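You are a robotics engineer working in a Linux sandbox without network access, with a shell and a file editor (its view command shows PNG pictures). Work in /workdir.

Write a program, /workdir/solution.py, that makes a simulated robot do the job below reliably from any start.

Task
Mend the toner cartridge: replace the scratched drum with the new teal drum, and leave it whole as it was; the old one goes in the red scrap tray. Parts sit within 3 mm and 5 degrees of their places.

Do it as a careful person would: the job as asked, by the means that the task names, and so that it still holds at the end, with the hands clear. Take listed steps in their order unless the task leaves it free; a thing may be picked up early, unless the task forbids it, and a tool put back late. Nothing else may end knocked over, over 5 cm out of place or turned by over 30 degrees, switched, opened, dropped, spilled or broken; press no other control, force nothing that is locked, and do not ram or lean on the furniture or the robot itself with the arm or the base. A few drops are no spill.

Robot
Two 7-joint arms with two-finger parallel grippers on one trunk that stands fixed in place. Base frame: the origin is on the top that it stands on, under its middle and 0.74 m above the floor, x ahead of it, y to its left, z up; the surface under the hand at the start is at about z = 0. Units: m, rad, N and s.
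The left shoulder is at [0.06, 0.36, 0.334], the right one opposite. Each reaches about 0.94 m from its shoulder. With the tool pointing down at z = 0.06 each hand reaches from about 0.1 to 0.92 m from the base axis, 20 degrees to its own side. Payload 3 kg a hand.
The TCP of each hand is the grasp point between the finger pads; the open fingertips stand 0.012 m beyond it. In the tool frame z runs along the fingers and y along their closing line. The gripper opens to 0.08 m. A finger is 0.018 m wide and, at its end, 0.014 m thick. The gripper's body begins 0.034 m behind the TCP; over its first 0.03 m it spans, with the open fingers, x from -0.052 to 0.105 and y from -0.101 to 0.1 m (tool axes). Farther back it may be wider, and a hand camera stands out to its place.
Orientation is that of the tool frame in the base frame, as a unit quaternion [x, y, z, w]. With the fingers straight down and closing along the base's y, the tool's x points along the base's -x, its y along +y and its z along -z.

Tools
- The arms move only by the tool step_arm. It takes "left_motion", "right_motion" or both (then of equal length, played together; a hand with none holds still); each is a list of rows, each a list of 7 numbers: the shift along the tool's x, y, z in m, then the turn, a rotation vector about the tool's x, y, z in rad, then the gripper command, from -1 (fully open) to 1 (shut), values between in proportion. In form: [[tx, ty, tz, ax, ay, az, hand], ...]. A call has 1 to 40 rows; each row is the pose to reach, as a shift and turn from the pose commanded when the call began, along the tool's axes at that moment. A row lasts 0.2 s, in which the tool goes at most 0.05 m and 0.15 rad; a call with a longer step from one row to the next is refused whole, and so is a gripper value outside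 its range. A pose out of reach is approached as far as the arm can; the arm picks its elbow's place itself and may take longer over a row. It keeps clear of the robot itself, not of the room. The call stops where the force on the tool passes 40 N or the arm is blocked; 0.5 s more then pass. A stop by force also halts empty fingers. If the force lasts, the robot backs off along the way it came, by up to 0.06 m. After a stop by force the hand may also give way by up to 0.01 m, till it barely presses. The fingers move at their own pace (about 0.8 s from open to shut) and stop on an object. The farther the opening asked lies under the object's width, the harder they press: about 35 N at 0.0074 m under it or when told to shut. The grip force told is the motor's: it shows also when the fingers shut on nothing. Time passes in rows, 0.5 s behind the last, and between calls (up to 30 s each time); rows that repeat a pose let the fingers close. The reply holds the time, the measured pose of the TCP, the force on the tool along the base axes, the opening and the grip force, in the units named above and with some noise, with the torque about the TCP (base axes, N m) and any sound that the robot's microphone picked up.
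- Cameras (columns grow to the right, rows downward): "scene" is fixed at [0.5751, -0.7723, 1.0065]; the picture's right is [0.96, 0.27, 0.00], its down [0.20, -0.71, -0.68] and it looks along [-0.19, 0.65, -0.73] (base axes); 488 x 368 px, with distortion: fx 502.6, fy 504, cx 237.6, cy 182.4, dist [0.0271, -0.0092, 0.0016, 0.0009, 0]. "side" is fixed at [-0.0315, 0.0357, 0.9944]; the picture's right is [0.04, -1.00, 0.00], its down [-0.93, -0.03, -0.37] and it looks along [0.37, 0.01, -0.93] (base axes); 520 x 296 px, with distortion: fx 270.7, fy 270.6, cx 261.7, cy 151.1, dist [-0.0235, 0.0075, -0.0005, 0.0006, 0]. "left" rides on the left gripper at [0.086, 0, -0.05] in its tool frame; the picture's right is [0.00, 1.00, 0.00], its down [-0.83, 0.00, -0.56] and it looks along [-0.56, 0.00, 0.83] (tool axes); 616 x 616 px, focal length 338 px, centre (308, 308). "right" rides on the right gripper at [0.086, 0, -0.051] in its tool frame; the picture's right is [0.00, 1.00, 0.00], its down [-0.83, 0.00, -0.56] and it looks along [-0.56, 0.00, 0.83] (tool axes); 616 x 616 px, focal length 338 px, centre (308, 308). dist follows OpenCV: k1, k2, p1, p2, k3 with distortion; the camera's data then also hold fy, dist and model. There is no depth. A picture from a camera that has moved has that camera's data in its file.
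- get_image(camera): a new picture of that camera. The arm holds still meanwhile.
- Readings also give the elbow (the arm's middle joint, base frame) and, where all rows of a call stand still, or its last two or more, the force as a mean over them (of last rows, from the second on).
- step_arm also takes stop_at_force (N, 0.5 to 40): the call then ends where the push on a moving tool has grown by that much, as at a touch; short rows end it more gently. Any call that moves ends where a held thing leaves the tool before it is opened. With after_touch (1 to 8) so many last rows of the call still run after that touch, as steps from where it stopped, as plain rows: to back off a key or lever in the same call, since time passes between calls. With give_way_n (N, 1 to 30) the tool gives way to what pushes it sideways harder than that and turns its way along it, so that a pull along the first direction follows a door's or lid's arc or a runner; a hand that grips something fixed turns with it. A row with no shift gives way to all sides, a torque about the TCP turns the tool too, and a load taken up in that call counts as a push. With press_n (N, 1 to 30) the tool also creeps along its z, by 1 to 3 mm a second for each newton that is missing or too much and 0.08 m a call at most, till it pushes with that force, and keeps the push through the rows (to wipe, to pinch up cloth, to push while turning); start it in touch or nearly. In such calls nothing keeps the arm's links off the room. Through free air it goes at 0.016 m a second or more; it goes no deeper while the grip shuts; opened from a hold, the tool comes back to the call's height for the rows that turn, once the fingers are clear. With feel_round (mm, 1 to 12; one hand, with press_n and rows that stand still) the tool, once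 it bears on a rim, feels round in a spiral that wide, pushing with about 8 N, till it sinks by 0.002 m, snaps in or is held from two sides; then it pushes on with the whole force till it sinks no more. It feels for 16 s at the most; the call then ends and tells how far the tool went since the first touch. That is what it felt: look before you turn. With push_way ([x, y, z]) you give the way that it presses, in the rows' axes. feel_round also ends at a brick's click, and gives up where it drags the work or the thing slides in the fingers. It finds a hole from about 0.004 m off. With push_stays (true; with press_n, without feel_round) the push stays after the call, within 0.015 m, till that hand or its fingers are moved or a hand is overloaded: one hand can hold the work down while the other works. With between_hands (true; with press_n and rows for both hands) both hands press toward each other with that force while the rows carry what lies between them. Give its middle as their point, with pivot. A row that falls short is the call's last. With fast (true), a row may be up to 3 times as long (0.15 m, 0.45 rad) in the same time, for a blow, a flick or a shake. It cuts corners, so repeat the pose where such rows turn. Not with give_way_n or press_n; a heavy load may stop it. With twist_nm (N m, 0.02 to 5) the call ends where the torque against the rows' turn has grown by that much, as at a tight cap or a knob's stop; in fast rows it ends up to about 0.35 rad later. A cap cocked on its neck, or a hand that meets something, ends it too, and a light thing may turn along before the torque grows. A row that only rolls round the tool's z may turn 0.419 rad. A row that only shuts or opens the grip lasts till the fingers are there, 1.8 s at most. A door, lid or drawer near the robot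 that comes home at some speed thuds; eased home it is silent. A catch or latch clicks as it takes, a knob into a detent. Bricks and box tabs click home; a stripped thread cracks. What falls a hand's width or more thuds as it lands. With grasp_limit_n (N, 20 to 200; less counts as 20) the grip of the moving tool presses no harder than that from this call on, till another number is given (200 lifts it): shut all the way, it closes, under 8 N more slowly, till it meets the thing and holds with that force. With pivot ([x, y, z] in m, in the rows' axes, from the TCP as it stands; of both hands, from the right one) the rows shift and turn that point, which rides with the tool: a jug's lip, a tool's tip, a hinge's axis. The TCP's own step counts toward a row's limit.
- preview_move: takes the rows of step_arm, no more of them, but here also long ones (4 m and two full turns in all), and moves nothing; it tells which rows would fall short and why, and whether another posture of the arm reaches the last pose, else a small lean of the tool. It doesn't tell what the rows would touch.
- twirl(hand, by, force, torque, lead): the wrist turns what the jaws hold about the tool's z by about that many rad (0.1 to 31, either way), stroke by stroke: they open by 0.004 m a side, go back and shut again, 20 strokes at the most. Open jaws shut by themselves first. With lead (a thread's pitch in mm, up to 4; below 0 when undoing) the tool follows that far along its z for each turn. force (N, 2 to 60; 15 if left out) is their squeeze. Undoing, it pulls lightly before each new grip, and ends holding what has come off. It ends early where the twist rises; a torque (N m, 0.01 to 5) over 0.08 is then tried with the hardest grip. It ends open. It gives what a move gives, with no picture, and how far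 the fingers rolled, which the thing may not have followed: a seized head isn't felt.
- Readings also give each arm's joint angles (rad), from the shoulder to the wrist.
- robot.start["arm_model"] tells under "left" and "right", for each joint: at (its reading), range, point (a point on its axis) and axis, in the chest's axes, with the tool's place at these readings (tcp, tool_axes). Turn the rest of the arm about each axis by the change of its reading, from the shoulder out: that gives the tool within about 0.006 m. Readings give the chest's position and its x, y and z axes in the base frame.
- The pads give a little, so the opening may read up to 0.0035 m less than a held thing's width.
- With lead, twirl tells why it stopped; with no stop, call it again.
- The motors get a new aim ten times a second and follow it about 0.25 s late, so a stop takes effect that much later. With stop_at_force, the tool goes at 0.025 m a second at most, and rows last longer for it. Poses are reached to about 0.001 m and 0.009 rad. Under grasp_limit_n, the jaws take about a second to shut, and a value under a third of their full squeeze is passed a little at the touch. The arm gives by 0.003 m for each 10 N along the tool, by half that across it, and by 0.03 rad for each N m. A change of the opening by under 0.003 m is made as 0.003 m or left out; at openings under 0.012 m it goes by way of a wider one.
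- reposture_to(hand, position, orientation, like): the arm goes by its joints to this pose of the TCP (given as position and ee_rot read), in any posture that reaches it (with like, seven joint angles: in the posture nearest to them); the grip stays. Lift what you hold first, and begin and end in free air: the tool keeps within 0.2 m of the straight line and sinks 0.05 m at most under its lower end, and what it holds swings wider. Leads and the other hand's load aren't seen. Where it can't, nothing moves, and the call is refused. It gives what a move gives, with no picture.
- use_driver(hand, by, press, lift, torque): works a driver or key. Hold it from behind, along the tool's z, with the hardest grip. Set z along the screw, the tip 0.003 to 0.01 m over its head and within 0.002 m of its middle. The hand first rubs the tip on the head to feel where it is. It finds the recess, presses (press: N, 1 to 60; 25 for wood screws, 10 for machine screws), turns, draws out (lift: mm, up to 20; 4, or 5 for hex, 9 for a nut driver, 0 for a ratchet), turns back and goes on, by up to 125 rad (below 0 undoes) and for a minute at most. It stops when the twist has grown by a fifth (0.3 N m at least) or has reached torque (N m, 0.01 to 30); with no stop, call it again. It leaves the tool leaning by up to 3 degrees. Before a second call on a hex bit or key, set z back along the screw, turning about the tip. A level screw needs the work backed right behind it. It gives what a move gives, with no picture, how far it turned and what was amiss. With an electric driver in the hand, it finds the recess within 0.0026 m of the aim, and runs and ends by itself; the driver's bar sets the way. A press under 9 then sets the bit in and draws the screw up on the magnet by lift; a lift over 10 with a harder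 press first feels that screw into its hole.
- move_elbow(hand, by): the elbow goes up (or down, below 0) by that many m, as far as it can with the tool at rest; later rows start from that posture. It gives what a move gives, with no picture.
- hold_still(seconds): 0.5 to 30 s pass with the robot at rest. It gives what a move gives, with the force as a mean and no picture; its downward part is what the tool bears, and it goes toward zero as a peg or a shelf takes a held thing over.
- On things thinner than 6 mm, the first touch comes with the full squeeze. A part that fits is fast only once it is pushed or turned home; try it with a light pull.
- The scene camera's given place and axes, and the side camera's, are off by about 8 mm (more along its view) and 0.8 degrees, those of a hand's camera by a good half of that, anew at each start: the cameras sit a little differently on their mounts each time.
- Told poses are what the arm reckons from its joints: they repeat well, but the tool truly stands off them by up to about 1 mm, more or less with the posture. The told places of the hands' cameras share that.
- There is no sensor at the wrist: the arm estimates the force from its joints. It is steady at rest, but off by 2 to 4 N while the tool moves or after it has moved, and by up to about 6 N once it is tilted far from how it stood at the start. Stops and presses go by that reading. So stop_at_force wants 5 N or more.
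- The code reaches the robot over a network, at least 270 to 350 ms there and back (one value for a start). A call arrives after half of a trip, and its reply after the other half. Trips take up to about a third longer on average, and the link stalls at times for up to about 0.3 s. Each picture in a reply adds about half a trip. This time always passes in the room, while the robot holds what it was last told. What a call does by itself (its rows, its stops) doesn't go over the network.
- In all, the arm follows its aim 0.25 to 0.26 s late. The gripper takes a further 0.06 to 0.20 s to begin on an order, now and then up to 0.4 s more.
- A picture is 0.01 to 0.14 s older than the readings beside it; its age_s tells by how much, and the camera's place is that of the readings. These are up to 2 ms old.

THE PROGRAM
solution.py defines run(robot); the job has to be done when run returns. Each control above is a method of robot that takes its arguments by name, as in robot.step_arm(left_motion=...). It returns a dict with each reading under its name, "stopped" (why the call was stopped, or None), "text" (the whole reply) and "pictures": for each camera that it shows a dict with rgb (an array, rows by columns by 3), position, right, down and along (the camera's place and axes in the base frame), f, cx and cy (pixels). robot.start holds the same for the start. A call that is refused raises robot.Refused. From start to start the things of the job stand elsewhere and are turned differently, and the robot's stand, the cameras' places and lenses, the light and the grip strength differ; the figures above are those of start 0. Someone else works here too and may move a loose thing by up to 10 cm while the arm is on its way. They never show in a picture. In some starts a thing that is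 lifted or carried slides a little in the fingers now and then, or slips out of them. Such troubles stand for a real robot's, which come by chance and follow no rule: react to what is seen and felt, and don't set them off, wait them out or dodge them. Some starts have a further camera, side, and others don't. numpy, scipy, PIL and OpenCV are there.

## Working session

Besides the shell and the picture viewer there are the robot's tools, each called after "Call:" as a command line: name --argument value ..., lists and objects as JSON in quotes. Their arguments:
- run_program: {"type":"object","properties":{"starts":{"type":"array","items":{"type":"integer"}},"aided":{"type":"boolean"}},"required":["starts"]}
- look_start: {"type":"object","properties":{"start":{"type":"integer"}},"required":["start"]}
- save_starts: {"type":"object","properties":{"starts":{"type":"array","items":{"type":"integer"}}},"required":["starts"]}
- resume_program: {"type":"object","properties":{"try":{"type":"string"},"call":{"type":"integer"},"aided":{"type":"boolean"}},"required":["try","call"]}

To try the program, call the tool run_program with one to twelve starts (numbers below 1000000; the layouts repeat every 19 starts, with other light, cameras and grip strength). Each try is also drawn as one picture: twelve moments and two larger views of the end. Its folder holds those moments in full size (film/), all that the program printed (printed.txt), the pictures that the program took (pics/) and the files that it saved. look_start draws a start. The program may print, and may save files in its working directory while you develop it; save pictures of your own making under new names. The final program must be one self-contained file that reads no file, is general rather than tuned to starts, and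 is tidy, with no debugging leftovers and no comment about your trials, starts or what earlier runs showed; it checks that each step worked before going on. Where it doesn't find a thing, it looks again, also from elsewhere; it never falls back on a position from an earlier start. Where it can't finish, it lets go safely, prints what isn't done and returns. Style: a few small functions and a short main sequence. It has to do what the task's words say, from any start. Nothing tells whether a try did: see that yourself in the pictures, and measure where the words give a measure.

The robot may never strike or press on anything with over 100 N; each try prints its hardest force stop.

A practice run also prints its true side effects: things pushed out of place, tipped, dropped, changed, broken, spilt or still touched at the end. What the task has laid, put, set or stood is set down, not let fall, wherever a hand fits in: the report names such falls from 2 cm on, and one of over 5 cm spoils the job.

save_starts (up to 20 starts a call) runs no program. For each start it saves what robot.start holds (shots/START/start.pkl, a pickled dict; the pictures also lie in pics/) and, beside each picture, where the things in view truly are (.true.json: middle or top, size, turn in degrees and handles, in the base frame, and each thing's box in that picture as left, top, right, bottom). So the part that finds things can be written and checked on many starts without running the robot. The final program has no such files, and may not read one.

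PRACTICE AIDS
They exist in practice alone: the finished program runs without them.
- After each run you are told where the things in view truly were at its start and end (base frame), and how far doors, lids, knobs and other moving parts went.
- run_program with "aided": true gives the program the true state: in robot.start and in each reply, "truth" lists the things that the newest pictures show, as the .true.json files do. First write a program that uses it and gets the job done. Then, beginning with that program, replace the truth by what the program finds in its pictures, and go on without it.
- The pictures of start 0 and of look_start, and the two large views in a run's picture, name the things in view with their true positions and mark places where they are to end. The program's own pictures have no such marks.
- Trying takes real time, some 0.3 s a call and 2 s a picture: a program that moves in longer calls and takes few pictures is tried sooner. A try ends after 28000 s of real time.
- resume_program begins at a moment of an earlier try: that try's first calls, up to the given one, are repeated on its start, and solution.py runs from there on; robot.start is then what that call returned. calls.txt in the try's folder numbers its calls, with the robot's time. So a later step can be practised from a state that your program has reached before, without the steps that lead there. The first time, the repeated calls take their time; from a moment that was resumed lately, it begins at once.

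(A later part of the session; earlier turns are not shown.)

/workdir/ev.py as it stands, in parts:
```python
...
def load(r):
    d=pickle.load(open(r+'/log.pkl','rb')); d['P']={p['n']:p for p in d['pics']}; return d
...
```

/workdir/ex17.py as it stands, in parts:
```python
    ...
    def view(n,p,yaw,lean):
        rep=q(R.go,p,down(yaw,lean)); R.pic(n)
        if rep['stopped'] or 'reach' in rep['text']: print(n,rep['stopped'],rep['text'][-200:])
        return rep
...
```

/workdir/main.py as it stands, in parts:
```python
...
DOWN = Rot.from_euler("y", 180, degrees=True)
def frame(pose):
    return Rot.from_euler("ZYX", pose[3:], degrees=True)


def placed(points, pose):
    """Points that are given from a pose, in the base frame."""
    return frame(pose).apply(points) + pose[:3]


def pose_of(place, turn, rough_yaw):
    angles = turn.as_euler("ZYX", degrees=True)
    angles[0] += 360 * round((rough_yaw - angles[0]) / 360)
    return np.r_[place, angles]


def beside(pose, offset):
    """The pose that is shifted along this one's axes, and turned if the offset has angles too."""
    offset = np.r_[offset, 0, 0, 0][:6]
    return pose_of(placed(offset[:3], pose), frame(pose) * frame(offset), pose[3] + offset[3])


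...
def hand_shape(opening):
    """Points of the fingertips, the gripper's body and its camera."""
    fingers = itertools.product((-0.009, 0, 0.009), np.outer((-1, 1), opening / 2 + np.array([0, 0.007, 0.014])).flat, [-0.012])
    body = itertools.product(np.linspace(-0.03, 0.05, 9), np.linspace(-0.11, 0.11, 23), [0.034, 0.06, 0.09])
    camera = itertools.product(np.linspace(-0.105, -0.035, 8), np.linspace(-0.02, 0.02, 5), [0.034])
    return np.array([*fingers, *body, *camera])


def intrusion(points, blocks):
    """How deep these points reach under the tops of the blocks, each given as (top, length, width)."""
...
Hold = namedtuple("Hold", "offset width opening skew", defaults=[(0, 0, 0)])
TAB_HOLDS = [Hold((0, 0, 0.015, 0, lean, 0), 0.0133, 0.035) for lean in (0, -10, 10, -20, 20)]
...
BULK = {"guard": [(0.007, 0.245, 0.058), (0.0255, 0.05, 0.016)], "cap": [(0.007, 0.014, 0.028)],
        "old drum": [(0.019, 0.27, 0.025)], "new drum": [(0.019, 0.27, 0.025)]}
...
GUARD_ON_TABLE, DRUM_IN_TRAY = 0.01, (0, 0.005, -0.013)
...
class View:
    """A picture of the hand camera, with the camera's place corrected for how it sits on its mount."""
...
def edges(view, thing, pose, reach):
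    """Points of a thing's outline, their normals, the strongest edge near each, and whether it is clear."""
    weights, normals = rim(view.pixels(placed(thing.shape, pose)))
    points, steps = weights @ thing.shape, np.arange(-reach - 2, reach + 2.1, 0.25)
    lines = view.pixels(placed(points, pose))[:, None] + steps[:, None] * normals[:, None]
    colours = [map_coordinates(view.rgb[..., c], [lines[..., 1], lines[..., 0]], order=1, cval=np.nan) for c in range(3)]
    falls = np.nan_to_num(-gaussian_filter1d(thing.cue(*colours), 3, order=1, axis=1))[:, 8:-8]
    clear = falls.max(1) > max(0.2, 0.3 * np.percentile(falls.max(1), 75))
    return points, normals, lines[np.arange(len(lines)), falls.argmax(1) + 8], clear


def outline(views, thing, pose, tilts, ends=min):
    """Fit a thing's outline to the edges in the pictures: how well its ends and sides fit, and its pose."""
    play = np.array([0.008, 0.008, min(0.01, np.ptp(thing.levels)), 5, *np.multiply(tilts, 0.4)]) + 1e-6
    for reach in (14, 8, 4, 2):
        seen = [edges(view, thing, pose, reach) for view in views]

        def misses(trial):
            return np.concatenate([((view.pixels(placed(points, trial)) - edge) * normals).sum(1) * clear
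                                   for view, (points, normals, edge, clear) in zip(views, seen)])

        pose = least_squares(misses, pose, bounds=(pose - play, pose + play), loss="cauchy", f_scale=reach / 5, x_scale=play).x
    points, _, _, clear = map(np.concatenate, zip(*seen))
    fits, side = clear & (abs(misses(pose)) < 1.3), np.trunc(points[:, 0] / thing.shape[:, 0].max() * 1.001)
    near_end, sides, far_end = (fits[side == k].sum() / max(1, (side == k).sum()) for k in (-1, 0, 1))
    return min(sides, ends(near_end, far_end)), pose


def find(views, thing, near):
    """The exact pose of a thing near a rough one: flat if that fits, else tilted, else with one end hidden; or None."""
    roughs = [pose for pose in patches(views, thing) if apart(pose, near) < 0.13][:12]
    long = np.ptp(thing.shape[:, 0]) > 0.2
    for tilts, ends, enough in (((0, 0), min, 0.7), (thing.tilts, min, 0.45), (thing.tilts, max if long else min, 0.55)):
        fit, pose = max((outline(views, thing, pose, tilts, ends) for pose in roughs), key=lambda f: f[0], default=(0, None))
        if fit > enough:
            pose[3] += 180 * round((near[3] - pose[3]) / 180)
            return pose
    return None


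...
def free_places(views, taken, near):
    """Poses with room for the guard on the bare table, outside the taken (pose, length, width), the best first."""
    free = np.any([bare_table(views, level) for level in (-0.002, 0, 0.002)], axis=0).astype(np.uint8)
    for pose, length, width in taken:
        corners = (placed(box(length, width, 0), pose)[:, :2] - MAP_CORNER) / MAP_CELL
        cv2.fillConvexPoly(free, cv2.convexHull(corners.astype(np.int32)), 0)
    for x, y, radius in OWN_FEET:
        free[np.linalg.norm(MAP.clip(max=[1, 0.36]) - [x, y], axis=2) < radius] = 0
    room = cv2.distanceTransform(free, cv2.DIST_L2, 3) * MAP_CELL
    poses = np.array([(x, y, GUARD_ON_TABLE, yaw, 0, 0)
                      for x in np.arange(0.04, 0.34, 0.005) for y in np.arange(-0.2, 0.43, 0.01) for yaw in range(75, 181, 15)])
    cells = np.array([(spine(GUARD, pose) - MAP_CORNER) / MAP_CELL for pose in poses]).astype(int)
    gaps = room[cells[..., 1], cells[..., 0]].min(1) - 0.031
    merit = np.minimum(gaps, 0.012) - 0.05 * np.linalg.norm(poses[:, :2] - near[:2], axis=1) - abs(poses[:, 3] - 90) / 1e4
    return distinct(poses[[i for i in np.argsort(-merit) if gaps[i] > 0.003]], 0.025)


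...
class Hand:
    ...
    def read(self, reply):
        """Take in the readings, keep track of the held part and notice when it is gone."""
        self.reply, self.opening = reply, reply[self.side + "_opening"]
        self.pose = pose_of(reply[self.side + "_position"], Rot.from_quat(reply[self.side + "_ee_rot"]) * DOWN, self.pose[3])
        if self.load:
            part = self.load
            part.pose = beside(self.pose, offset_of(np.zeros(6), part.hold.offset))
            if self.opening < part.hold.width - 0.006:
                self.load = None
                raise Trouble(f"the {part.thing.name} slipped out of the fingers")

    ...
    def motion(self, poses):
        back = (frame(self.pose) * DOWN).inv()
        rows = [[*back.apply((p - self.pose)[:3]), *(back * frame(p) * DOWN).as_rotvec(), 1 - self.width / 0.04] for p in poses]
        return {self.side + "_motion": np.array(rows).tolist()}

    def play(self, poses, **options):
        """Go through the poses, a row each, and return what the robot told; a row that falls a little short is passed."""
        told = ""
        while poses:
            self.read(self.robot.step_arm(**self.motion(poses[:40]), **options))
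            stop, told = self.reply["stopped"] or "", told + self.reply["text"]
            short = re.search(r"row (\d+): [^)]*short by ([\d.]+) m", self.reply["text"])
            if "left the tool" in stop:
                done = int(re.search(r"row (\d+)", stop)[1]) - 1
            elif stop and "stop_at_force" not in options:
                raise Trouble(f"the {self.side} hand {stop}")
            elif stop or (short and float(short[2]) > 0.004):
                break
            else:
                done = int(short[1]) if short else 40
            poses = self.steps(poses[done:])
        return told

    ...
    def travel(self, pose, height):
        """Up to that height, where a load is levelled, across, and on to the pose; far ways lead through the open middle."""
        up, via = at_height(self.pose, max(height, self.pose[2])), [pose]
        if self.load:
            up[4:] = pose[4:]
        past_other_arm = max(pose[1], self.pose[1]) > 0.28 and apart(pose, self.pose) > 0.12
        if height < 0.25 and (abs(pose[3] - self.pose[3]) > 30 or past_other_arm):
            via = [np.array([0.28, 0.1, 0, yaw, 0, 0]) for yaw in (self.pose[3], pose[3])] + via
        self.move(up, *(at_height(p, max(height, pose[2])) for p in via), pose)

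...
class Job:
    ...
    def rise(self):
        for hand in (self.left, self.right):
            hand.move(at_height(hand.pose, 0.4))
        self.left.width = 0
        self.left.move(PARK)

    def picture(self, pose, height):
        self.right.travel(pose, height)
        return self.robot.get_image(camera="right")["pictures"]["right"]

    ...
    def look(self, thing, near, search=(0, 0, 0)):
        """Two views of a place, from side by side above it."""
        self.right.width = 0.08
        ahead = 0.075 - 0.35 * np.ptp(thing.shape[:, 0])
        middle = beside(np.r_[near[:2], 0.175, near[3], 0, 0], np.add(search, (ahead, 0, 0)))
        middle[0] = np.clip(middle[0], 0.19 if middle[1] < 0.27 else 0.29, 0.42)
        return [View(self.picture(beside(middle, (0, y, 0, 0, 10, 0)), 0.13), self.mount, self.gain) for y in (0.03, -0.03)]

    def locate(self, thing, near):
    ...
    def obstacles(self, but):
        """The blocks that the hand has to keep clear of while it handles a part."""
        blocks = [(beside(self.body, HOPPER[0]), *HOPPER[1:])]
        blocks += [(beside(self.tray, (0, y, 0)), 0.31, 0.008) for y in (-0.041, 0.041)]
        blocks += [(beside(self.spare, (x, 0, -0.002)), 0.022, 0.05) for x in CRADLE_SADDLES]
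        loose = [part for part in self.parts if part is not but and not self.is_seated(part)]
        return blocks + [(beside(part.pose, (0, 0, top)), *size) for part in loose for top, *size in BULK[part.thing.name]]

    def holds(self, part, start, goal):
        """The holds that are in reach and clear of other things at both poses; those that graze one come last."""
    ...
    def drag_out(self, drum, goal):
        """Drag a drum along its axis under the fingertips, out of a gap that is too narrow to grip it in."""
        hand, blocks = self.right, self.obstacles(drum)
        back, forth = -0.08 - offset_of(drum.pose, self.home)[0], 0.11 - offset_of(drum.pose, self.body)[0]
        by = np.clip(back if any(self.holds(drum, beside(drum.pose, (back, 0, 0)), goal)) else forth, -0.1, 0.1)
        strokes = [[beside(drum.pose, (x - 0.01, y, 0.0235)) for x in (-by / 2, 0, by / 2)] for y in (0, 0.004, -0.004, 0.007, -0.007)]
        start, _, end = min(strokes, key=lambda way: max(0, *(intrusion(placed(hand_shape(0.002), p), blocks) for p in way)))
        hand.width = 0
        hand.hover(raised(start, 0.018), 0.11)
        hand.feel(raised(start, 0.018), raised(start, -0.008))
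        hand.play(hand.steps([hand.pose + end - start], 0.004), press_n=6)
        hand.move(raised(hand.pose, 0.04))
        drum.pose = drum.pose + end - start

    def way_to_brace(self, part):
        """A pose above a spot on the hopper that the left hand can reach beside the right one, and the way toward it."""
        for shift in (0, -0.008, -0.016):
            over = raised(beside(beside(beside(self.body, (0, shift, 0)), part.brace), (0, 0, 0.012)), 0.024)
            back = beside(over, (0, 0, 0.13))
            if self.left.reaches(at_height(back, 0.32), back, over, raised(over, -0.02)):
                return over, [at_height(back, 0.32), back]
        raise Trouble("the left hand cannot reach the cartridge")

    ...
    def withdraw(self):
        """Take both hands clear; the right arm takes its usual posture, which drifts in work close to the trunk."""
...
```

```bash
cd /workdir && awk 'length>120{print FILENAME":"FNR": "length}' main.py; python3 -m pyflakes main.py 2>&1 | head; sed -n 100,152p main.py; sed -n 425,500p main.py
```

```text
main.py:87: 128
main.py:125: 138
main.py:139: 128
main.py:276: 121
main.py:292: 127
main.py:303: 121
main.py:304: 125
main.py:335: 128
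main.py:338: 122
main.py:353: 125
main.py:371: 128
main.py:375: 122
main.py:400: 125
main.py:433: 121
main.py:520: 124
main.py:548: 123
main.py:588: 135
main.py:589: 125
main.py:598: 121
python3.13: No module named pyflakes


# ---------------------------------------------------------------- the things

# shape: its corners; levels: the heights between which it may lie; tilts: how far it may lean and roll;
# colour: ranges of hue, saturation and value; cue: what makes it stand out, from red, green and blue;
# marks: how many pixels of another colour may cross it.
Thing = namedtuple("Thing", "name shape levels tilts colour cue marks", defaults=[1])
GUARD = Thing("guard", box(0.2444, 0.0577, 0.0105), (0.005, 0.08), (20, 50),
              ((10, 32), (150, 255), (50, 999)), lambda r, g, b: r - b)
NEW_DRUM = Thing("new drum", tube(0.2256, 0.0116), (0.005, 0.09), (20, 0),
                 ((140, 195), (105, 255), (35, 999)), lambda r, g, b: np.maximum(g - r, 0), 15)
OLD_DRUM = NEW_DRUM._replace(name="old drum", shape=tube(0.2242, 0.011), colour=((70, 160), (25, 105), (35, 999)))
CAP = Thing("cap", box(0.0107, 0.0255, 0), (0.01, 0.08), (30, 30),
            ((-60, 300), (0, 110), (100, 999)), lambda r, g, b: (r + g + b) ** 3 / 3e5)
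LABEL = Thing("cartridge", box(0.0845, 0.0246, 0), (0.046, 0.054), (0, 0),
              ((-60, 300), (0, 90), (100, 999)), lambda r, g, b: r + g + b)
TRAY = Thing("scrap tray", box(0.31, 0.084, 0.03), (0.026, 0.034), (0, 0),
             ((-20, 17), (75, 200), (30, 999)), lambda r, g, b: r - g)

# offset: the hand's from the part; width: between the pads; opening: for coming and going;
# skew: how far the hand stands aside, or is rolled round a drum, to take it. The holds are listed best first.
Hold = namedtuple("Hold", "offset width opening skew", defaults=[(0, 0, 0)])
TAB_HOLDS = [Hold((0, 0, 0.015, 0, lean, 0), 0.0133, 0.035) for lean in (0, -10, 10, -20, 20)]
GUARD_HOLDS = (TAB_HOLDS
               + [Hold((x, 0, 0.005, 0, lean, 0), 0.0577, 0.068) for x in (0.05, -0.05, 0.09, -0.09, -0.11) for lean in (0, -10, 10, -20)]
               + [Hold((0, 0, 0.016, yaw, lean, 0), 0.048, 0.06) for lean in (0, -15, 15) for yaw in (90, -90)])
DRUM_HOLDS = [Hold((x, 0, 0.0055), 0.0225, 0.031, (0, y, 0, 0, 0, roll))
              for y, roll in ((0, 0), (0.003, 0), (-0.003, 0), (0, -20), (0, 20), (0, -30), (0, 30))
              for x in (0, 0.025, -0.025, 0.05, -0.05, 0.07, -0.07, 0.09, -0.09)]
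CAP_HOLDS = {end: [Hold((0.003 * end, 0, 0.002, 0, lean, 0), 0.0251, 0.032) for lean in leans]
             for end, leans in ((1, (0, -6, -12, 6, 12)), (-1, (6, 12, 0, -6, -12)))}

# Offsets from the cartridge's pose, which is on the table under the middle of its drum.
LABEL_PLACE = np.array([0, -0.0617, 0.0498])
GUARD_SEAT, DRUM_SEAT = np.array([0, -0.009, 0.052]), np.array([0, 0, 0.034])
CAP_SEAT = {end: (0.133 * end, 0, 0.055) for end in (1, -1)}
CAP_REST = {end: (0.1 * end, -0.0612, 0.068) for end in (1, -1)}

# The blocks that stand in the hand's way: the place of the top (of a part: its height and some more), the length and the width.
HOPPER = (0, -0.059, 0.0498), 0.282, 0.042
CRADLE_SADDLES = (-0.085, 0.085)
BULK = {"guard": [(0.007, 0.245, 0.058), (0.0255, 0.05, 0.016)], "cap": [(0.007, 0.014, 0.028)],
        "old drum": [(0.019, 0.27, 0.025)], "new drum": [(0.019, 0.27, 0.025)]}

# Where the left hand presses on the hopper, clear of the right arm.
GUARD_BRACE = (0.11, -0.056, 0.0498, -54, 45, 17)
CAP_BRACE = {1: (-0.03, -0.049, 0.0498, -115, 50, -20), -1: (0.035, -0.049, 0.0498, -100, 42, -8)}

GUARD_ON_TABLE, DRUM_IN_TRAY = 0.01, (0, 0.005, -0.013)
SEATED, ASIDE = (0.003, 0.003, 0.003), (0.03, 0.036, 0.006)
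LEEWAY = np.array([(-0.005, 0, 0, 0, 0, 0), (0.01, 0.015, 0, 0, 0, 0)])
ARM_GIVE = 0.01

    def release(self, opening):
        self.jaws(opening)
        self.move(beside(self.pose, (0, 0, 0.04)), step=0.015)

    def reposture(self, pose, joints):
        with suppress(self.robot.Refused):
            turn = (frame(pose) * DOWN).as_quat().tolist()
            self.read(self.robot.reposture_to(hand=self.side, position=pose[:3].tolist(), orientation=turn, like=joints))


# ---------------------------------------------------------------- the job

@dataclass(eq=False)
class Part:
    thing: Thing
    holds: list
    carry: float
    seat: tuple
    rest: callable
    brace: tuple = None
    fast: bool = True
    pose: np.ndarray = None
    hold: Hold = None


class Job:
    def __init__(self, robot):
        self.robot, self.left, self.right = robot, Hand(robot, "left"), Hand(robot, "right")
        self.guard = Part(GUARD, GUARD_HOLDS, 0.1, GUARD_SEAT, lambda: self.free_place, GUARD_BRACE)
        self.old = Part(OLD_DRUM, DRUM_HOLDS, 0.105, DRUM_SEAT, lambda: beside(self.tray, DRUM_IN_TRAY))
        self.new = Part(NEW_DRUM, DRUM_HOLDS, 0.105, DRUM_SEAT, lambda: self.spare, fast=False)
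        self.caps = [Part(CAP, CAP_HOLDS[end], 0.085, CAP_SEAT[end], lambda end=end: beside(self.body, CAP_REST[end]),
                          CAP_BRACE[end]) for end in (-1, 1)]
        self.parts = [self.guard, *self.caps, self.old, self.new]
        self.survey_shifts, self.tried = itertools.cycle(SEARCH), []

    def rise(self):
        for hand in (self.left, self.right):
            hand.move(at_height(hand.pose, 0.4))
        self.left.width = 0
        self.left.move(PARK)

    def picture(self, pose, height):
        self.right.travel(pose, height)
        return self.robot.get_image(camera="right")["pictures"]["right"]

    def look_around(self):
        """Pictures of the whole table, each time from other places."""
        shift = np.r_[next(self.survey_shifts), 0, 0, 0] / 2
        return [self.picture(pose + shift, self.right.pose[2]) for pose in SURVEY]

    def survey(self):
        """Calibrate the hand camera, and find the cartridge, the tray and the new drum."""
        pictures = self.look_around()
        self.mount = calibrate(pictures)
        self.gain = 120 / np.median([p["rgb"] for p in pictures], axis=(0, 1, 2))
        self.views = [View(p, self.mount, self.gain) for p in pictures]
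        self.body, self.tray = beside(self.glimpse(GUARD), -GUARD_SEAT), self.glimpse(TRAY)
        self.mount[2] += self.locate(LABEL, beside(self.body, LABEL_PLACE))[2] - LABEL_PLACE[2]
        self.new.pose = self.spare = self.locate(NEW_DRUM, self.glimpse(NEW_DRUM))
        self.home = self.find_cartridge()
        self.work_place = self.within_reach(self.home)
        return True

    def within_reach(self, body):
        """The nearest pose of the cartridge at which its far cap is well in reach."""
        for shift in (0, -0.025, -0.045, -0.06):
            beyond = beside(body, np.add(CAP_SEAT[1], (shift + 0.013, 0, 0)))
            if self.right.reaches(at_height(beyond, 0.12), beyond):
                break
        return beside(body, (shift, 0, 0))

    def choose_place(self):
        """Choose a bare place on the table to lay the guard on, if possible one where its tab is well in reach."""
        taken = [(beside(body, (0, -0.028, 0)), 0.29, 0.11) for body in (self.home, self.work_place)]
```

```bash
cd /workdir && python3 - <<'E'
import cv2,numpy as np,glob
fs=[f'shots/{s}/pics/000_side.png' for s in (0,2,3,4,5,7,8,9)]
import os
print([f for f in glob.glob('shots/0/**/*.png',recursive=True)])
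print(sorted(glob.glob('view/*'))[:80])
E
```

```text
['shots/0/pics/000_scene.png', 'shots/0/pics/000_left.png', 'shots/0/pics/000_right.png', 'shots/0/pics/000_side.png']
['view/all_scene.png', 'view/all_side.png', 'view/m.png', 'view/m2.png']
```

View /workdir/runs/047_start304/film.png

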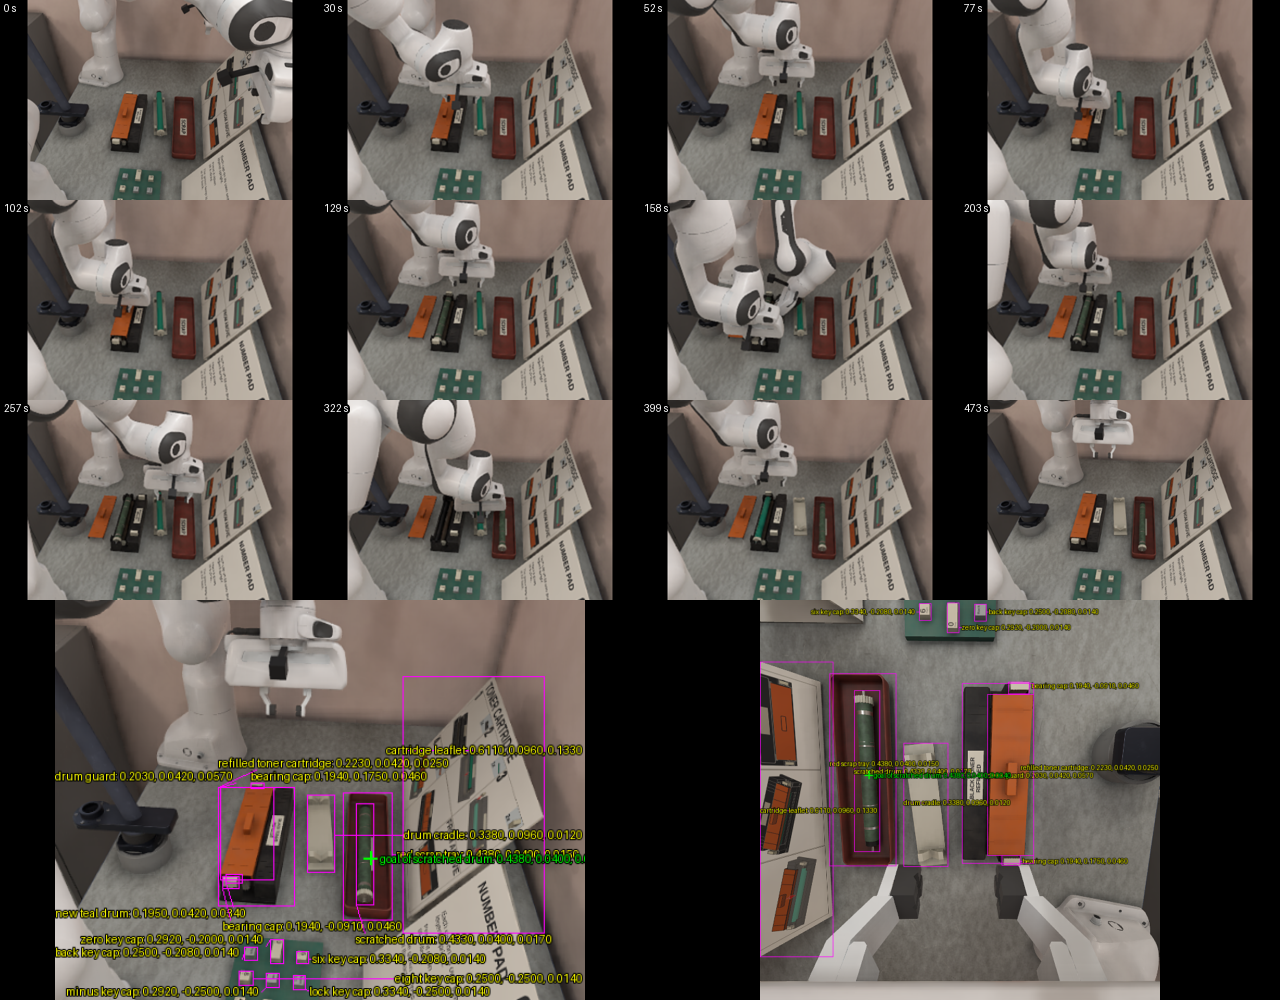

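```bash
cd /workdir && python3 - <<'E'
import cv2,numpy as np,glob,json
best=[]
for f in glob.glob('shots/*/pics/000_*.true.json'):
    if 'left' not in f and 'right' not in f: continue
    d=json.load(open(f))
    for t in (d if isinstance(d,list) else d.get('things',d.get('truth',[]))):
        if t['name']=='cartridge leaflet':
            b=t.get('box'); 
            if b and min(b)>2 and max(b)<614: best.append(((b[2]-b[0])*(b[3]-b[1]),f,b))
best.sort(reverse=True); print(best[:5])
ims=[]
for _,f,b in best[:2]:
    im=cv2.imread(f.replace('.true.json','.png')); ims.append(cv2.resize(im,None,fx=1.3,fy=1.3,interpolation=cv2.INTER_CUBIC))
if ims: cv2.imwrite('view/m.png',np.hstack(ims))
E
```

```text
[]
```

View /workdir/view/m.png

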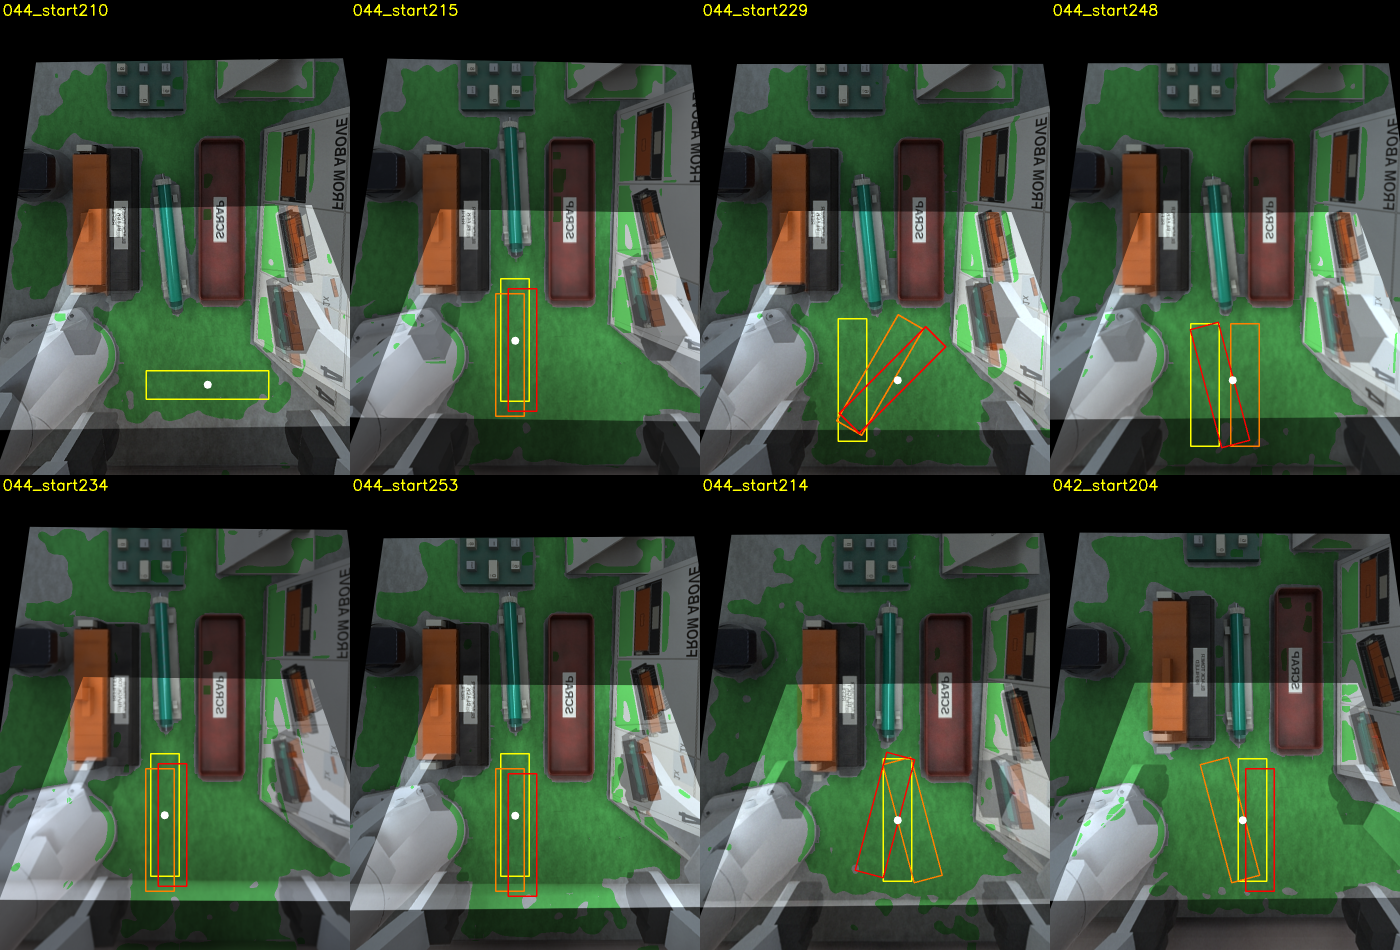

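```bash
cd /workdir && (cat main.py; cat <<'E'

def run(robot):
    job = Job(robot); job.rise(); job.withdraw()
    job.picture(np.array([0.42, 0.09, 0.26, 180, 25, 0]), 0.3)
E
) > solution.py
```

```text
(no output)
```

Call:
run_program --starts '[0]' --aided true

```text
start 0: the program ran to its end; ended at 18 s after 7 calls; force stops 0; side effects: none; picture: runs/048_start0/film.png
truly, at the start (base frame, m): new teal drum middle [0.338, 0.096, 0.026], turned -84.0 degrees; bearing cap middle [0.198, 0.173, 0.046], turned -90.0 degrees; bearing cap middle [0.198, -0.093, 0.046], turned -90.0 degrees; drum guard middle [0.207, 0.04, 0.057], turned -90.0 degrees; scratched drum middle [0.198, 0.04, 0.034], turned -90.0 degrees; tray top [0.438, 0.04, 0.004], turned -90.0 degrees; cartridge leaflet middle [0.611, 0.096, 0.133], turned -92.0 degrees; key chart middle [0.529, -0.41, 0.133], turned -90.0 degrees; red scrap tray middle [0.438, 0.04, 0.015], turned -90.0 degrees; drum cradle middle [0.338, 0.096, 0.012], turned -84.0 degrees; six key cap middle [0.334, -0.208, 0.014], turned -90.0 degrees; lock key cap middle [0.334, -0.25, 0.014], turned -90.0 degrees
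truly, at the end (base frame, m): new teal drum middle [0.338, 0.096, 0.026], turned -84.0 degrees; bearing cap middle [0.198, 0.173, 0.046], turned -90.0 degrees; bearing cap middle [0.198, -0.093, 0.046], turned -90.0 degrees; drum guard middle [0.207, 0.04, 0.057], turned -90.0 degrees; scratched drum middle [0.198, 0.04, 0.034], turned -90.0 degrees; tray top [0.438, 0.04, 0.004], turned -90.0 degrees; cartridge leaflet middle [0.611, 0.096, 0.133], turned -92.0 degrees; red scrap tray middle [0.438, 0.04, 0.015], turned -90.0 degrees; drum cradle middle [0.338, 0.096, 0.012], turned -84.0 degrees; refilled toner cartridge middle [0.226, 0.04, 0.025], turned -90.0 degrees; six key cap middle [0.334, -0.208, 0.014], turned -90.0 degrees; zero key cap middle [0.292, -0.2, 0.014], turned -90.0 degrees; back key cap middle [0.25, -0.208, 0.014], turned -90.0 degrees; lock key cap middle [0.334, -0.25, 0.014], turned -90.0 degrees; minus key cap middle [0.292, -0.25, 0.014], turned -90.0 degrees; key drying rack middle [0.296, -0.25, 0.007], turned -90.0 degrees
```

```bash
cd /workdir && cp main.py solution.py; ls runs/048_start0/pics
```

```text
000_left.json
000_left.png
000_right.json
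000_right.png
000_scene.json
000_scene.png
000_side.json
000_side.png
010_right.json
010_right.png
```

```bash
cd /workdir && python3 -c "
import cv2
im=cv2.imread('runs/048_start0/pics/010_right.png'); cv2.imwrite('view/m.png',cv2.resize(im,None,fx=1.7,fy=1.7,interpolation=cv2.INTER_CUBIC))"
```

```text
(no output)
```

View /workdir/view/m.png

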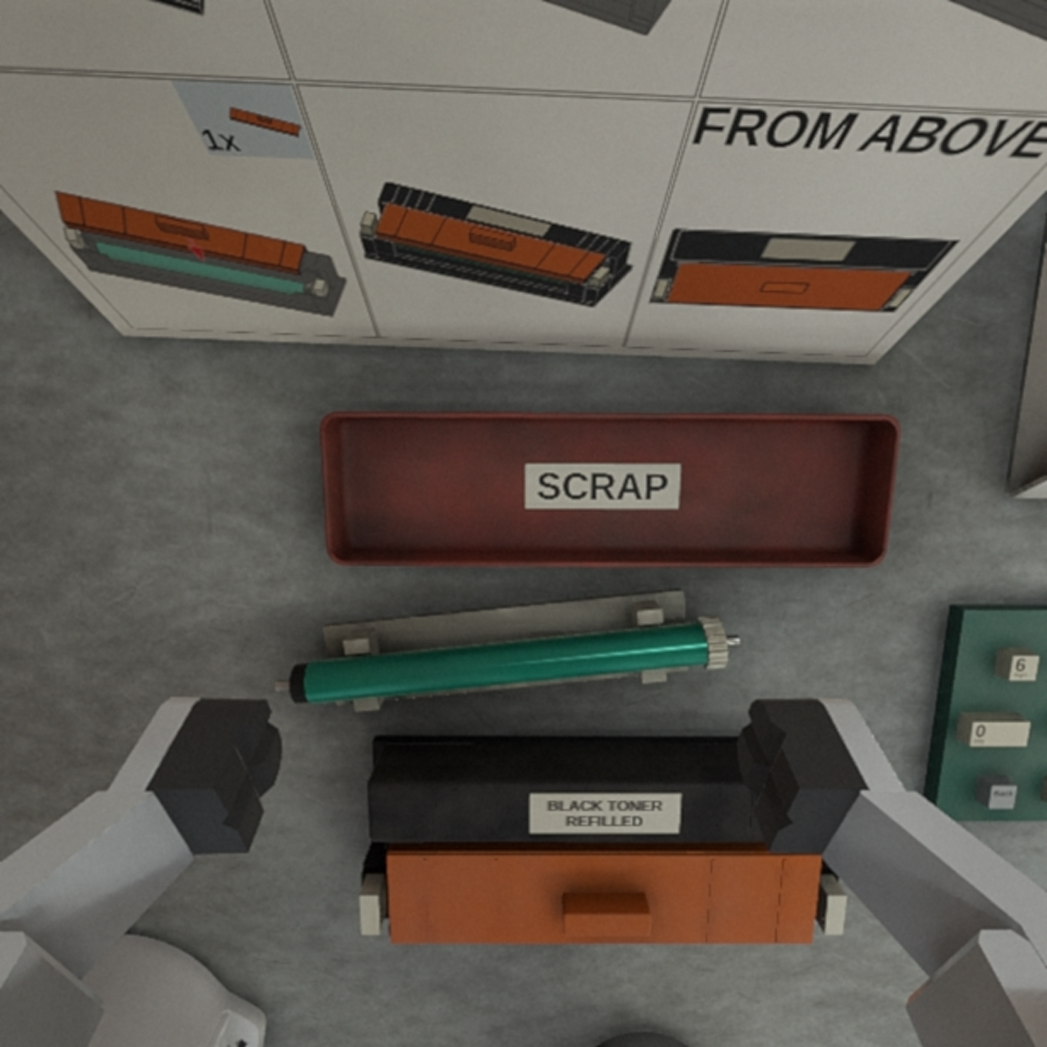

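```bash
cd /workdir && (cat main.py; cat <<'E'

def run(robot):
    job = Job(robot); job.rise(); job.withdraw()
    job.picture(np.array([0.42, 0.09, 0.30, 180, 60, 0]), 0.3)
E
) > solution.py
```

```text
(no output)
```

Call:
run_program --starts '[0]' --aided true

```text
start 0: the program ran to its end; ended at 18 s after 7 calls; force stops 0; side effects: none; picture: runs/049_start0/film.png
truly, at the start (base frame, m): new teal drum middle [0.338, 0.096, 0.026], turned -84.0 degrees; bearing cap middle [0.198, 0.173, 0.046], turned -90.0 degrees; bearing cap middle [0.198, -0.093, 0.046], turned -90.0 degrees; drum guard middle [0.207, 0.04, 0.057], turned -90.0 degrees; scratched drum middle [0.198, 0.04, 0.034], turned -90.0 degrees; tray top [0.438, 0.04, 0.004], turned -90.0 degrees; cartridge leaflet middle [0.611, 0.096, 0.133], turned -92.0 degrees; key chart middle [0.529, -0.41, 0.133], turned -90.0 degrees; red scrap tray middle [0.438, 0.04, 0.015], turned -90.0 degrees; drum cradle middle [0.338, 0.096, 0.012], turned -84.0 degrees; six key cap middle [0.334, -0.208, 0.014], turned -90.0 degrees; lock key cap middle [0.334, -0.25, 0.014], turned -90.0 degrees
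truly, at the end (base frame, m): new teal drum middle [0.338, 0.096, 0.026], turned -84.0 degrees; bearing cap middle [0.198, 0.173, 0.046], turned -90.0 degrees; bearing cap middle [0.198, -0.093, 0.046], turned -90.0 degrees; drum guard middle [0.207, 0.04, 0.057], turned -90.0 degrees; scratched drum middle [0.198, 0.04, 0.034], turned -90.0 degrees; tray top [0.438, 0.04, 0.004], turned -90.0 degrees; cartridge leaflet middle [0.611, 0.096, 0.133], turned -92.0 degrees; red scrap tray middle [0.438, 0.04, 0.015], turned -90.0 degrees; drum cradle middle [0.338, 0.096, 0.012], turned -84.0 degrees; refilled toner cartridge middle [0.226, 0.04, 0.025], turned -90.0 degrees; six key cap middle [0.334, -0.208, 0.014], turned -90.0 degrees; zero key cap middle [0.292, -0.2, 0.014], turned -90.0 degrees; back key cap middle [0.25, -0.208, 0.014], turned -90.0 degrees
```

```bash
cd /workdir && cp main.py solution.py; python3 -c "
import cv2,glob
im=cv2.imread(sorted(glob.glob('runs/049_start0/pics/*_right.png'))[-1]); cv2.imwrite('view/m.png',cv2.resize(im[:400],None,fx=2,fy=2,interpolation=cv2.INTER_CUBIC))"
```

```text
(no output)
```

View /workdir/view/m.png

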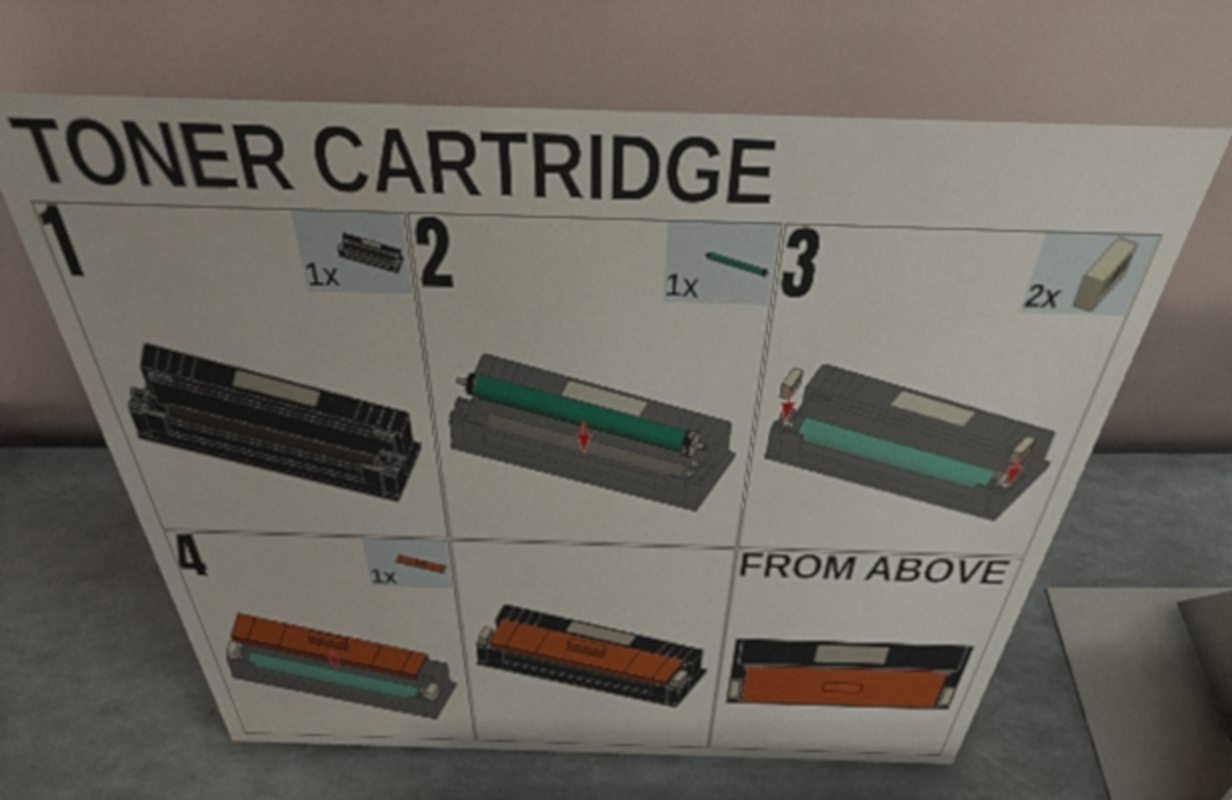

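```bash
cd /workdir && python3 - <<'E'
s=open('main.py').read()
def rep(a,b):
    global s
    assert s.count(a)==1,(s.count(a),a)
    s=s.replace(a,b)
rep('''    fingers = itertools.product((-0.009, 0, 0.009), np.outer((-1, 1), opening / 2 + np.array([0, 0.007, 0.014])).flat, [-0.012])
''','''    across = opening / 2 + np.array([0, 0.007, 0.014])
    fingers = itertools.product((-0.009, 0, 0.009), [*across, *-across], [-0.012])
''')
rep('''GUARD_HOLDS = (TAB_HOLDS
               + [Hold((x, 0, 0.005, 0, lean, 0), 0.0577, 0.068) for x in (0.05, -0.05, 0.09, -0.09, -0.11) for lean in (0, -10, 10, -20)]
               + [Hold((0, 0, 0.016, yaw, lean, 0), 0.048, 0.06) for lean in (0, -15, 15) for yaw in (90, -90)])
''','''PLATE_HOLDS = [Hold((x, 0, 0.005, 0, lean, 0), 0.0577, 0.068)
               for x in (0.05, -0.05, 0.09, -0.09, -0.11) for lean in (0, -10, 10, -20)]
CROSS_HOLDS = [Hold((0, 0, 0.016, yaw, lean, 0), 0.048, 0.06) for lean in (0, -15, 15) for yaw in (90, -90)]
GUARD_HOLDS = TAB_HOLDS + PLATE_HOLDS + CROSS_HOLDS
''')
rep('''# The blocks that stand in the hand's way: the place of the top (of a part: its height and some more), the length and the width.''',
'''# Blocks in the hand's way: the place of the top (of a loose part: its height with some room), length and width.''')
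rep('''GUARD_ON_TABLE, DRUM_IN_TRAY = 0.01, (0, 0.005, -0.013)
SEATED, ASIDE = (0.003, 0.003, 0.003), (0.03, 0.036, 0.006)
LEEWAY = np.array([(-0.005, 0, 0, 0, 0, 0), (0.01, 0.015, 0, 0, 0, 0)])
ARM_GIVE = 0.01
ATTEMPTS = 12

''','''GUARD_ON_TABLE, DRUM_IN_TRAY = 0.01, (0, 0.005, -0.013)
SEATED, ASIDE = (0.003, 0.003, 0.003), (0.03, 0.036, 0.006)  # how far a part may be from its seat, and from its rest
LEEWAY = np.array([(-0.005, 0, 0, 0, 0, 0), (0.01, 0.015, 0, 0, 0, 0)])  # shifts of a place that must be in reach too
ARM_GIVE = 0.01  # how far the arm yields under the push that snaps a part in
ATTEMPTS = 12

# Poses for waiting and looking, shifts of the view in a search, and the robot's own feet as (x, y, radius).
''')
rep('''        weights, normals = rim''' if False else '''    colours = [map_coordinates(view.rgb[..., c], [lines[..., 1], lines[..., 0]], order=1, cval=np.nan) for c in range(3)]
''','''    colours = [map_coordinates(channel, lines.T, order=1, cval=np.nan).T for channel in view.rgb.T]
''')
rep('''        pose = least_squares(misses, pose, bounds=(pose - play, pose + play), loss="cauchy", f_scale=reach / 5, x_scale=play).x
''','''        bounds = pose - play, pose + play
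        pose = least_squares(misses, pose, bounds=bounds, loss="cauchy", f_scale=reach / 5, x_scale=play).x
''')
rep('''    for tilts, ends, enough in (((0, 0), min, 0.7), (thing.tilts, min, 0.45), (thing.tilts, max if long else min, 0.55)):
        fit, pose = max((outline(views, thing, pose, tilts, ends) for pose in roughs), key=lambda f: f[0], default=(0, None))
''','''    stages = ((0, 0), min, 0.7), (thing.tilts, min, 0.45), (thing.tilts, max if long else min, 0.55)
    for tilts, ends, enough in stages:
        fits = [outline(views, thing, rough, tilts, ends) for rough in roughs]
        fit, pose = max(fits, key=lambda fitted: fitted[0], default=(0, None))
''')
rep('''    poses = np.array([(x, y, GUARD_ON_TABLE, yaw, 0, 0)
                      for x in np.arange(0.04, 0.34, 0.005) for y in np.arange(-0.2, 0.43, 0.01) for yaw in range(75, 181, 15)])
''','''    poses = np.array([(x, y, GUARD_ON_TABLE, yaw, 0, 0) for x in np.arange(0.04, 0.34, 0.005)
                      for y in np.arange(-0.2, 0.43, 0.01) for yaw in range(75, 181, 15)])
''')
rep('''    merit = np.minimum(gaps, 0.012) - 0.05 * np.linalg.norm(poses[:, :2] - near[:2], axis=1) - abs(poses[:, 3] - 90) / 1e4
''','''    ways = np.linalg.norm(poses[:, :2] - near[:2], axis=1)
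    merit = np.minimum(gaps, 0.012) - 0.05 * ways - abs(poses[:, 3] - 90) / 1e4
''')
rep('''        self.pose = pose_of(reply[self.side + "_position"], Rot.from_quat(reply[self.side + "_ee_rot"]) * DOWN, self.pose[3])
''','''        turn = Rot.from_quat(reply[self.side + "_ee_rot"]) * DOWN
        self.pose = pose_of(reply[self.side + "_position"], turn, self.pose[3])
''')
rep('''        back = (frame(self.pose) * DOWN).inv()
        rows = [[*back.apply((p - self.pose)[:3]), *(back * frame(p) * DOWN).as_rotvec(), 1 - self.width / 0.04] for p in poses]
''','''        back, grip = (frame(self.pose) * DOWN).inv(), 1 - self.width / 0.04
        rows = [[*back.apply((p - self.pose)[:3]), *(back * frame(p) * DOWN).as_rotvec(), grip] for p in poses]
''')
rep('''"""Go through the poses, a row each, and return what the robot told; a row that falls a little short is passed."""''',
    '''"""Go through the poses, a row each, and return what the robot told; a row a little short is passed."""''')
rep('''"""Up to that height, where a load is levelled, across, and on to the pose; far ways lead through the open middle."""''',
    '''"""Up to that height, levelling a load, across, and on to the pose; far ways lead through the open middle."""''')
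rep('''            turn = (frame(pose) * DOWN).as_quat().tolist()
            self.read(self.robot.reposture_to(hand=self.side, position=pose[:3].tolist(), orientation=turn, like=joints))
''','''            place, turn = pose[:3].tolist(), (frame(pose) * DOWN).as_quat().tolist()
            self.read(self.robot.reposture_to(hand=self.side, position=place, orientation=turn, like=joints))
''')
rep('''        return [View(self.picture(beside(middle, (0, y, 0, 0, 10, 0)), 0.13), self.mount, self.gain) for y in (0.03, -0.03)]
''','''        poses = [beside(middle, (0, y, 0, 0, 10, 0)) for y in (0.03, -0.03)]
        return [View(self.picture(pose, 0.13), self.mount, self.gain) for pose in poses]
''')
rep('''        return blocks + [(beside(part.pose, (0, 0, top)), *size) for part in loose for top, *size in BULK[part.thing.name]]
''','''        return blocks + [(beside(part.pose, (0, 0, top)), *size)
                         for part in loose for top, *size in BULK[part.thing.name]]
''')
rep('''        strokes = [[beside(drum.pose, (x - 0.01, y, 0.0235)) for x in (-by / 2, 0, by / 2)] for y in (0, 0.004, -0.004, 0.007, -0.007)]
        start, _, end = min(strokes, key=lambda way: max(0, *(intrusion(placed(hand_shape(0.002), p), blocks) for p in way)))
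''','''        strokes = [[beside(drum.pose, (x - 0.01, y, 0.0235)) for x in (-by / 2, 0, by / 2)]
                   for y in (0, 0.004, -0.004, 0.007, -0.007)]
        shut = hand_shape(0.002)
        start, _, end = min(strokes, key=lambda way: max(0, *(intrusion(placed(shut, p), blocks) for p in way)))
''')
rep('''"""A pose above a spot on the hopper that the left hand can reach beside the right one, and the way toward it."""''',
    '''"""A pose above a spot on the hopper that the left hand can reach beside the right one, and the way there."""''')
rep('''class Part:
    thing: Thing
    holds: list
    carry: float
    seat: tuple
    rest: callable
    brace: tuple = None
    fast: bool = True
    pose: np.ndarray = None
    hold: Hold = None
''','''class Part:
    thing: Thing
    holds: list
    carry: float  # the hand's height while it is carried
    seat: tuple
    rest: callable  # gives its pose outside the cartridge
    brace: tuple = None  # only for parts that snap in
    fast: bool = True  # whether it is fixed in the cartridge now
    pose: np.ndarray = None
    hold: Hold = None
''')
open('main.py','w').write(s)
E
awk 'length>120{print FILENAME":"FNR": "length}' main.py
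python3 - <<'E'
# check that the tidied vision gives identical results to v7 on logged pictures
import pickle,numpy as np
A={};B={}
exec(open('/workdir/main_v7.py').read(),A); exec(open('/workdir/main.py').read(),B)
d=pickle.load(open('/workdir/runs/047_start305/log.pkl','rb')); P={p['n']:p for p in d['pics']}
NM={'guard':'GUARD','new drum':'NEW_DRUM','old drum':'OLD_DRUM','cap':'CAP','scrap tray':'TRAY','cartridge':'LABEL'}
seen=set()
for l in d['looks']:
    if l['thing'] in seen: continue
    seen.add(l['thing'])
    r=[M['find']([M['View'](P[n],d['mount'],d['gain']) for n in l['pics']],M[NM[l['thing']]],l['near']) for M in (A,B)]
    print(l['thing'],np.abs(r[0]-r[1]).max())
print(sorted(map(tuple,A['hand_shape'](.03)))==sorted(map(tuple,B['hand_shape'](.03))), A['GUARD_HOLDS']==B['GUARD_HOLDS'])
E
```

```text
cartridge 0.0
new drum 0.0
guard 0.0
cap 0.0
scrap tray 0.0
old drum 0.0
True True
```

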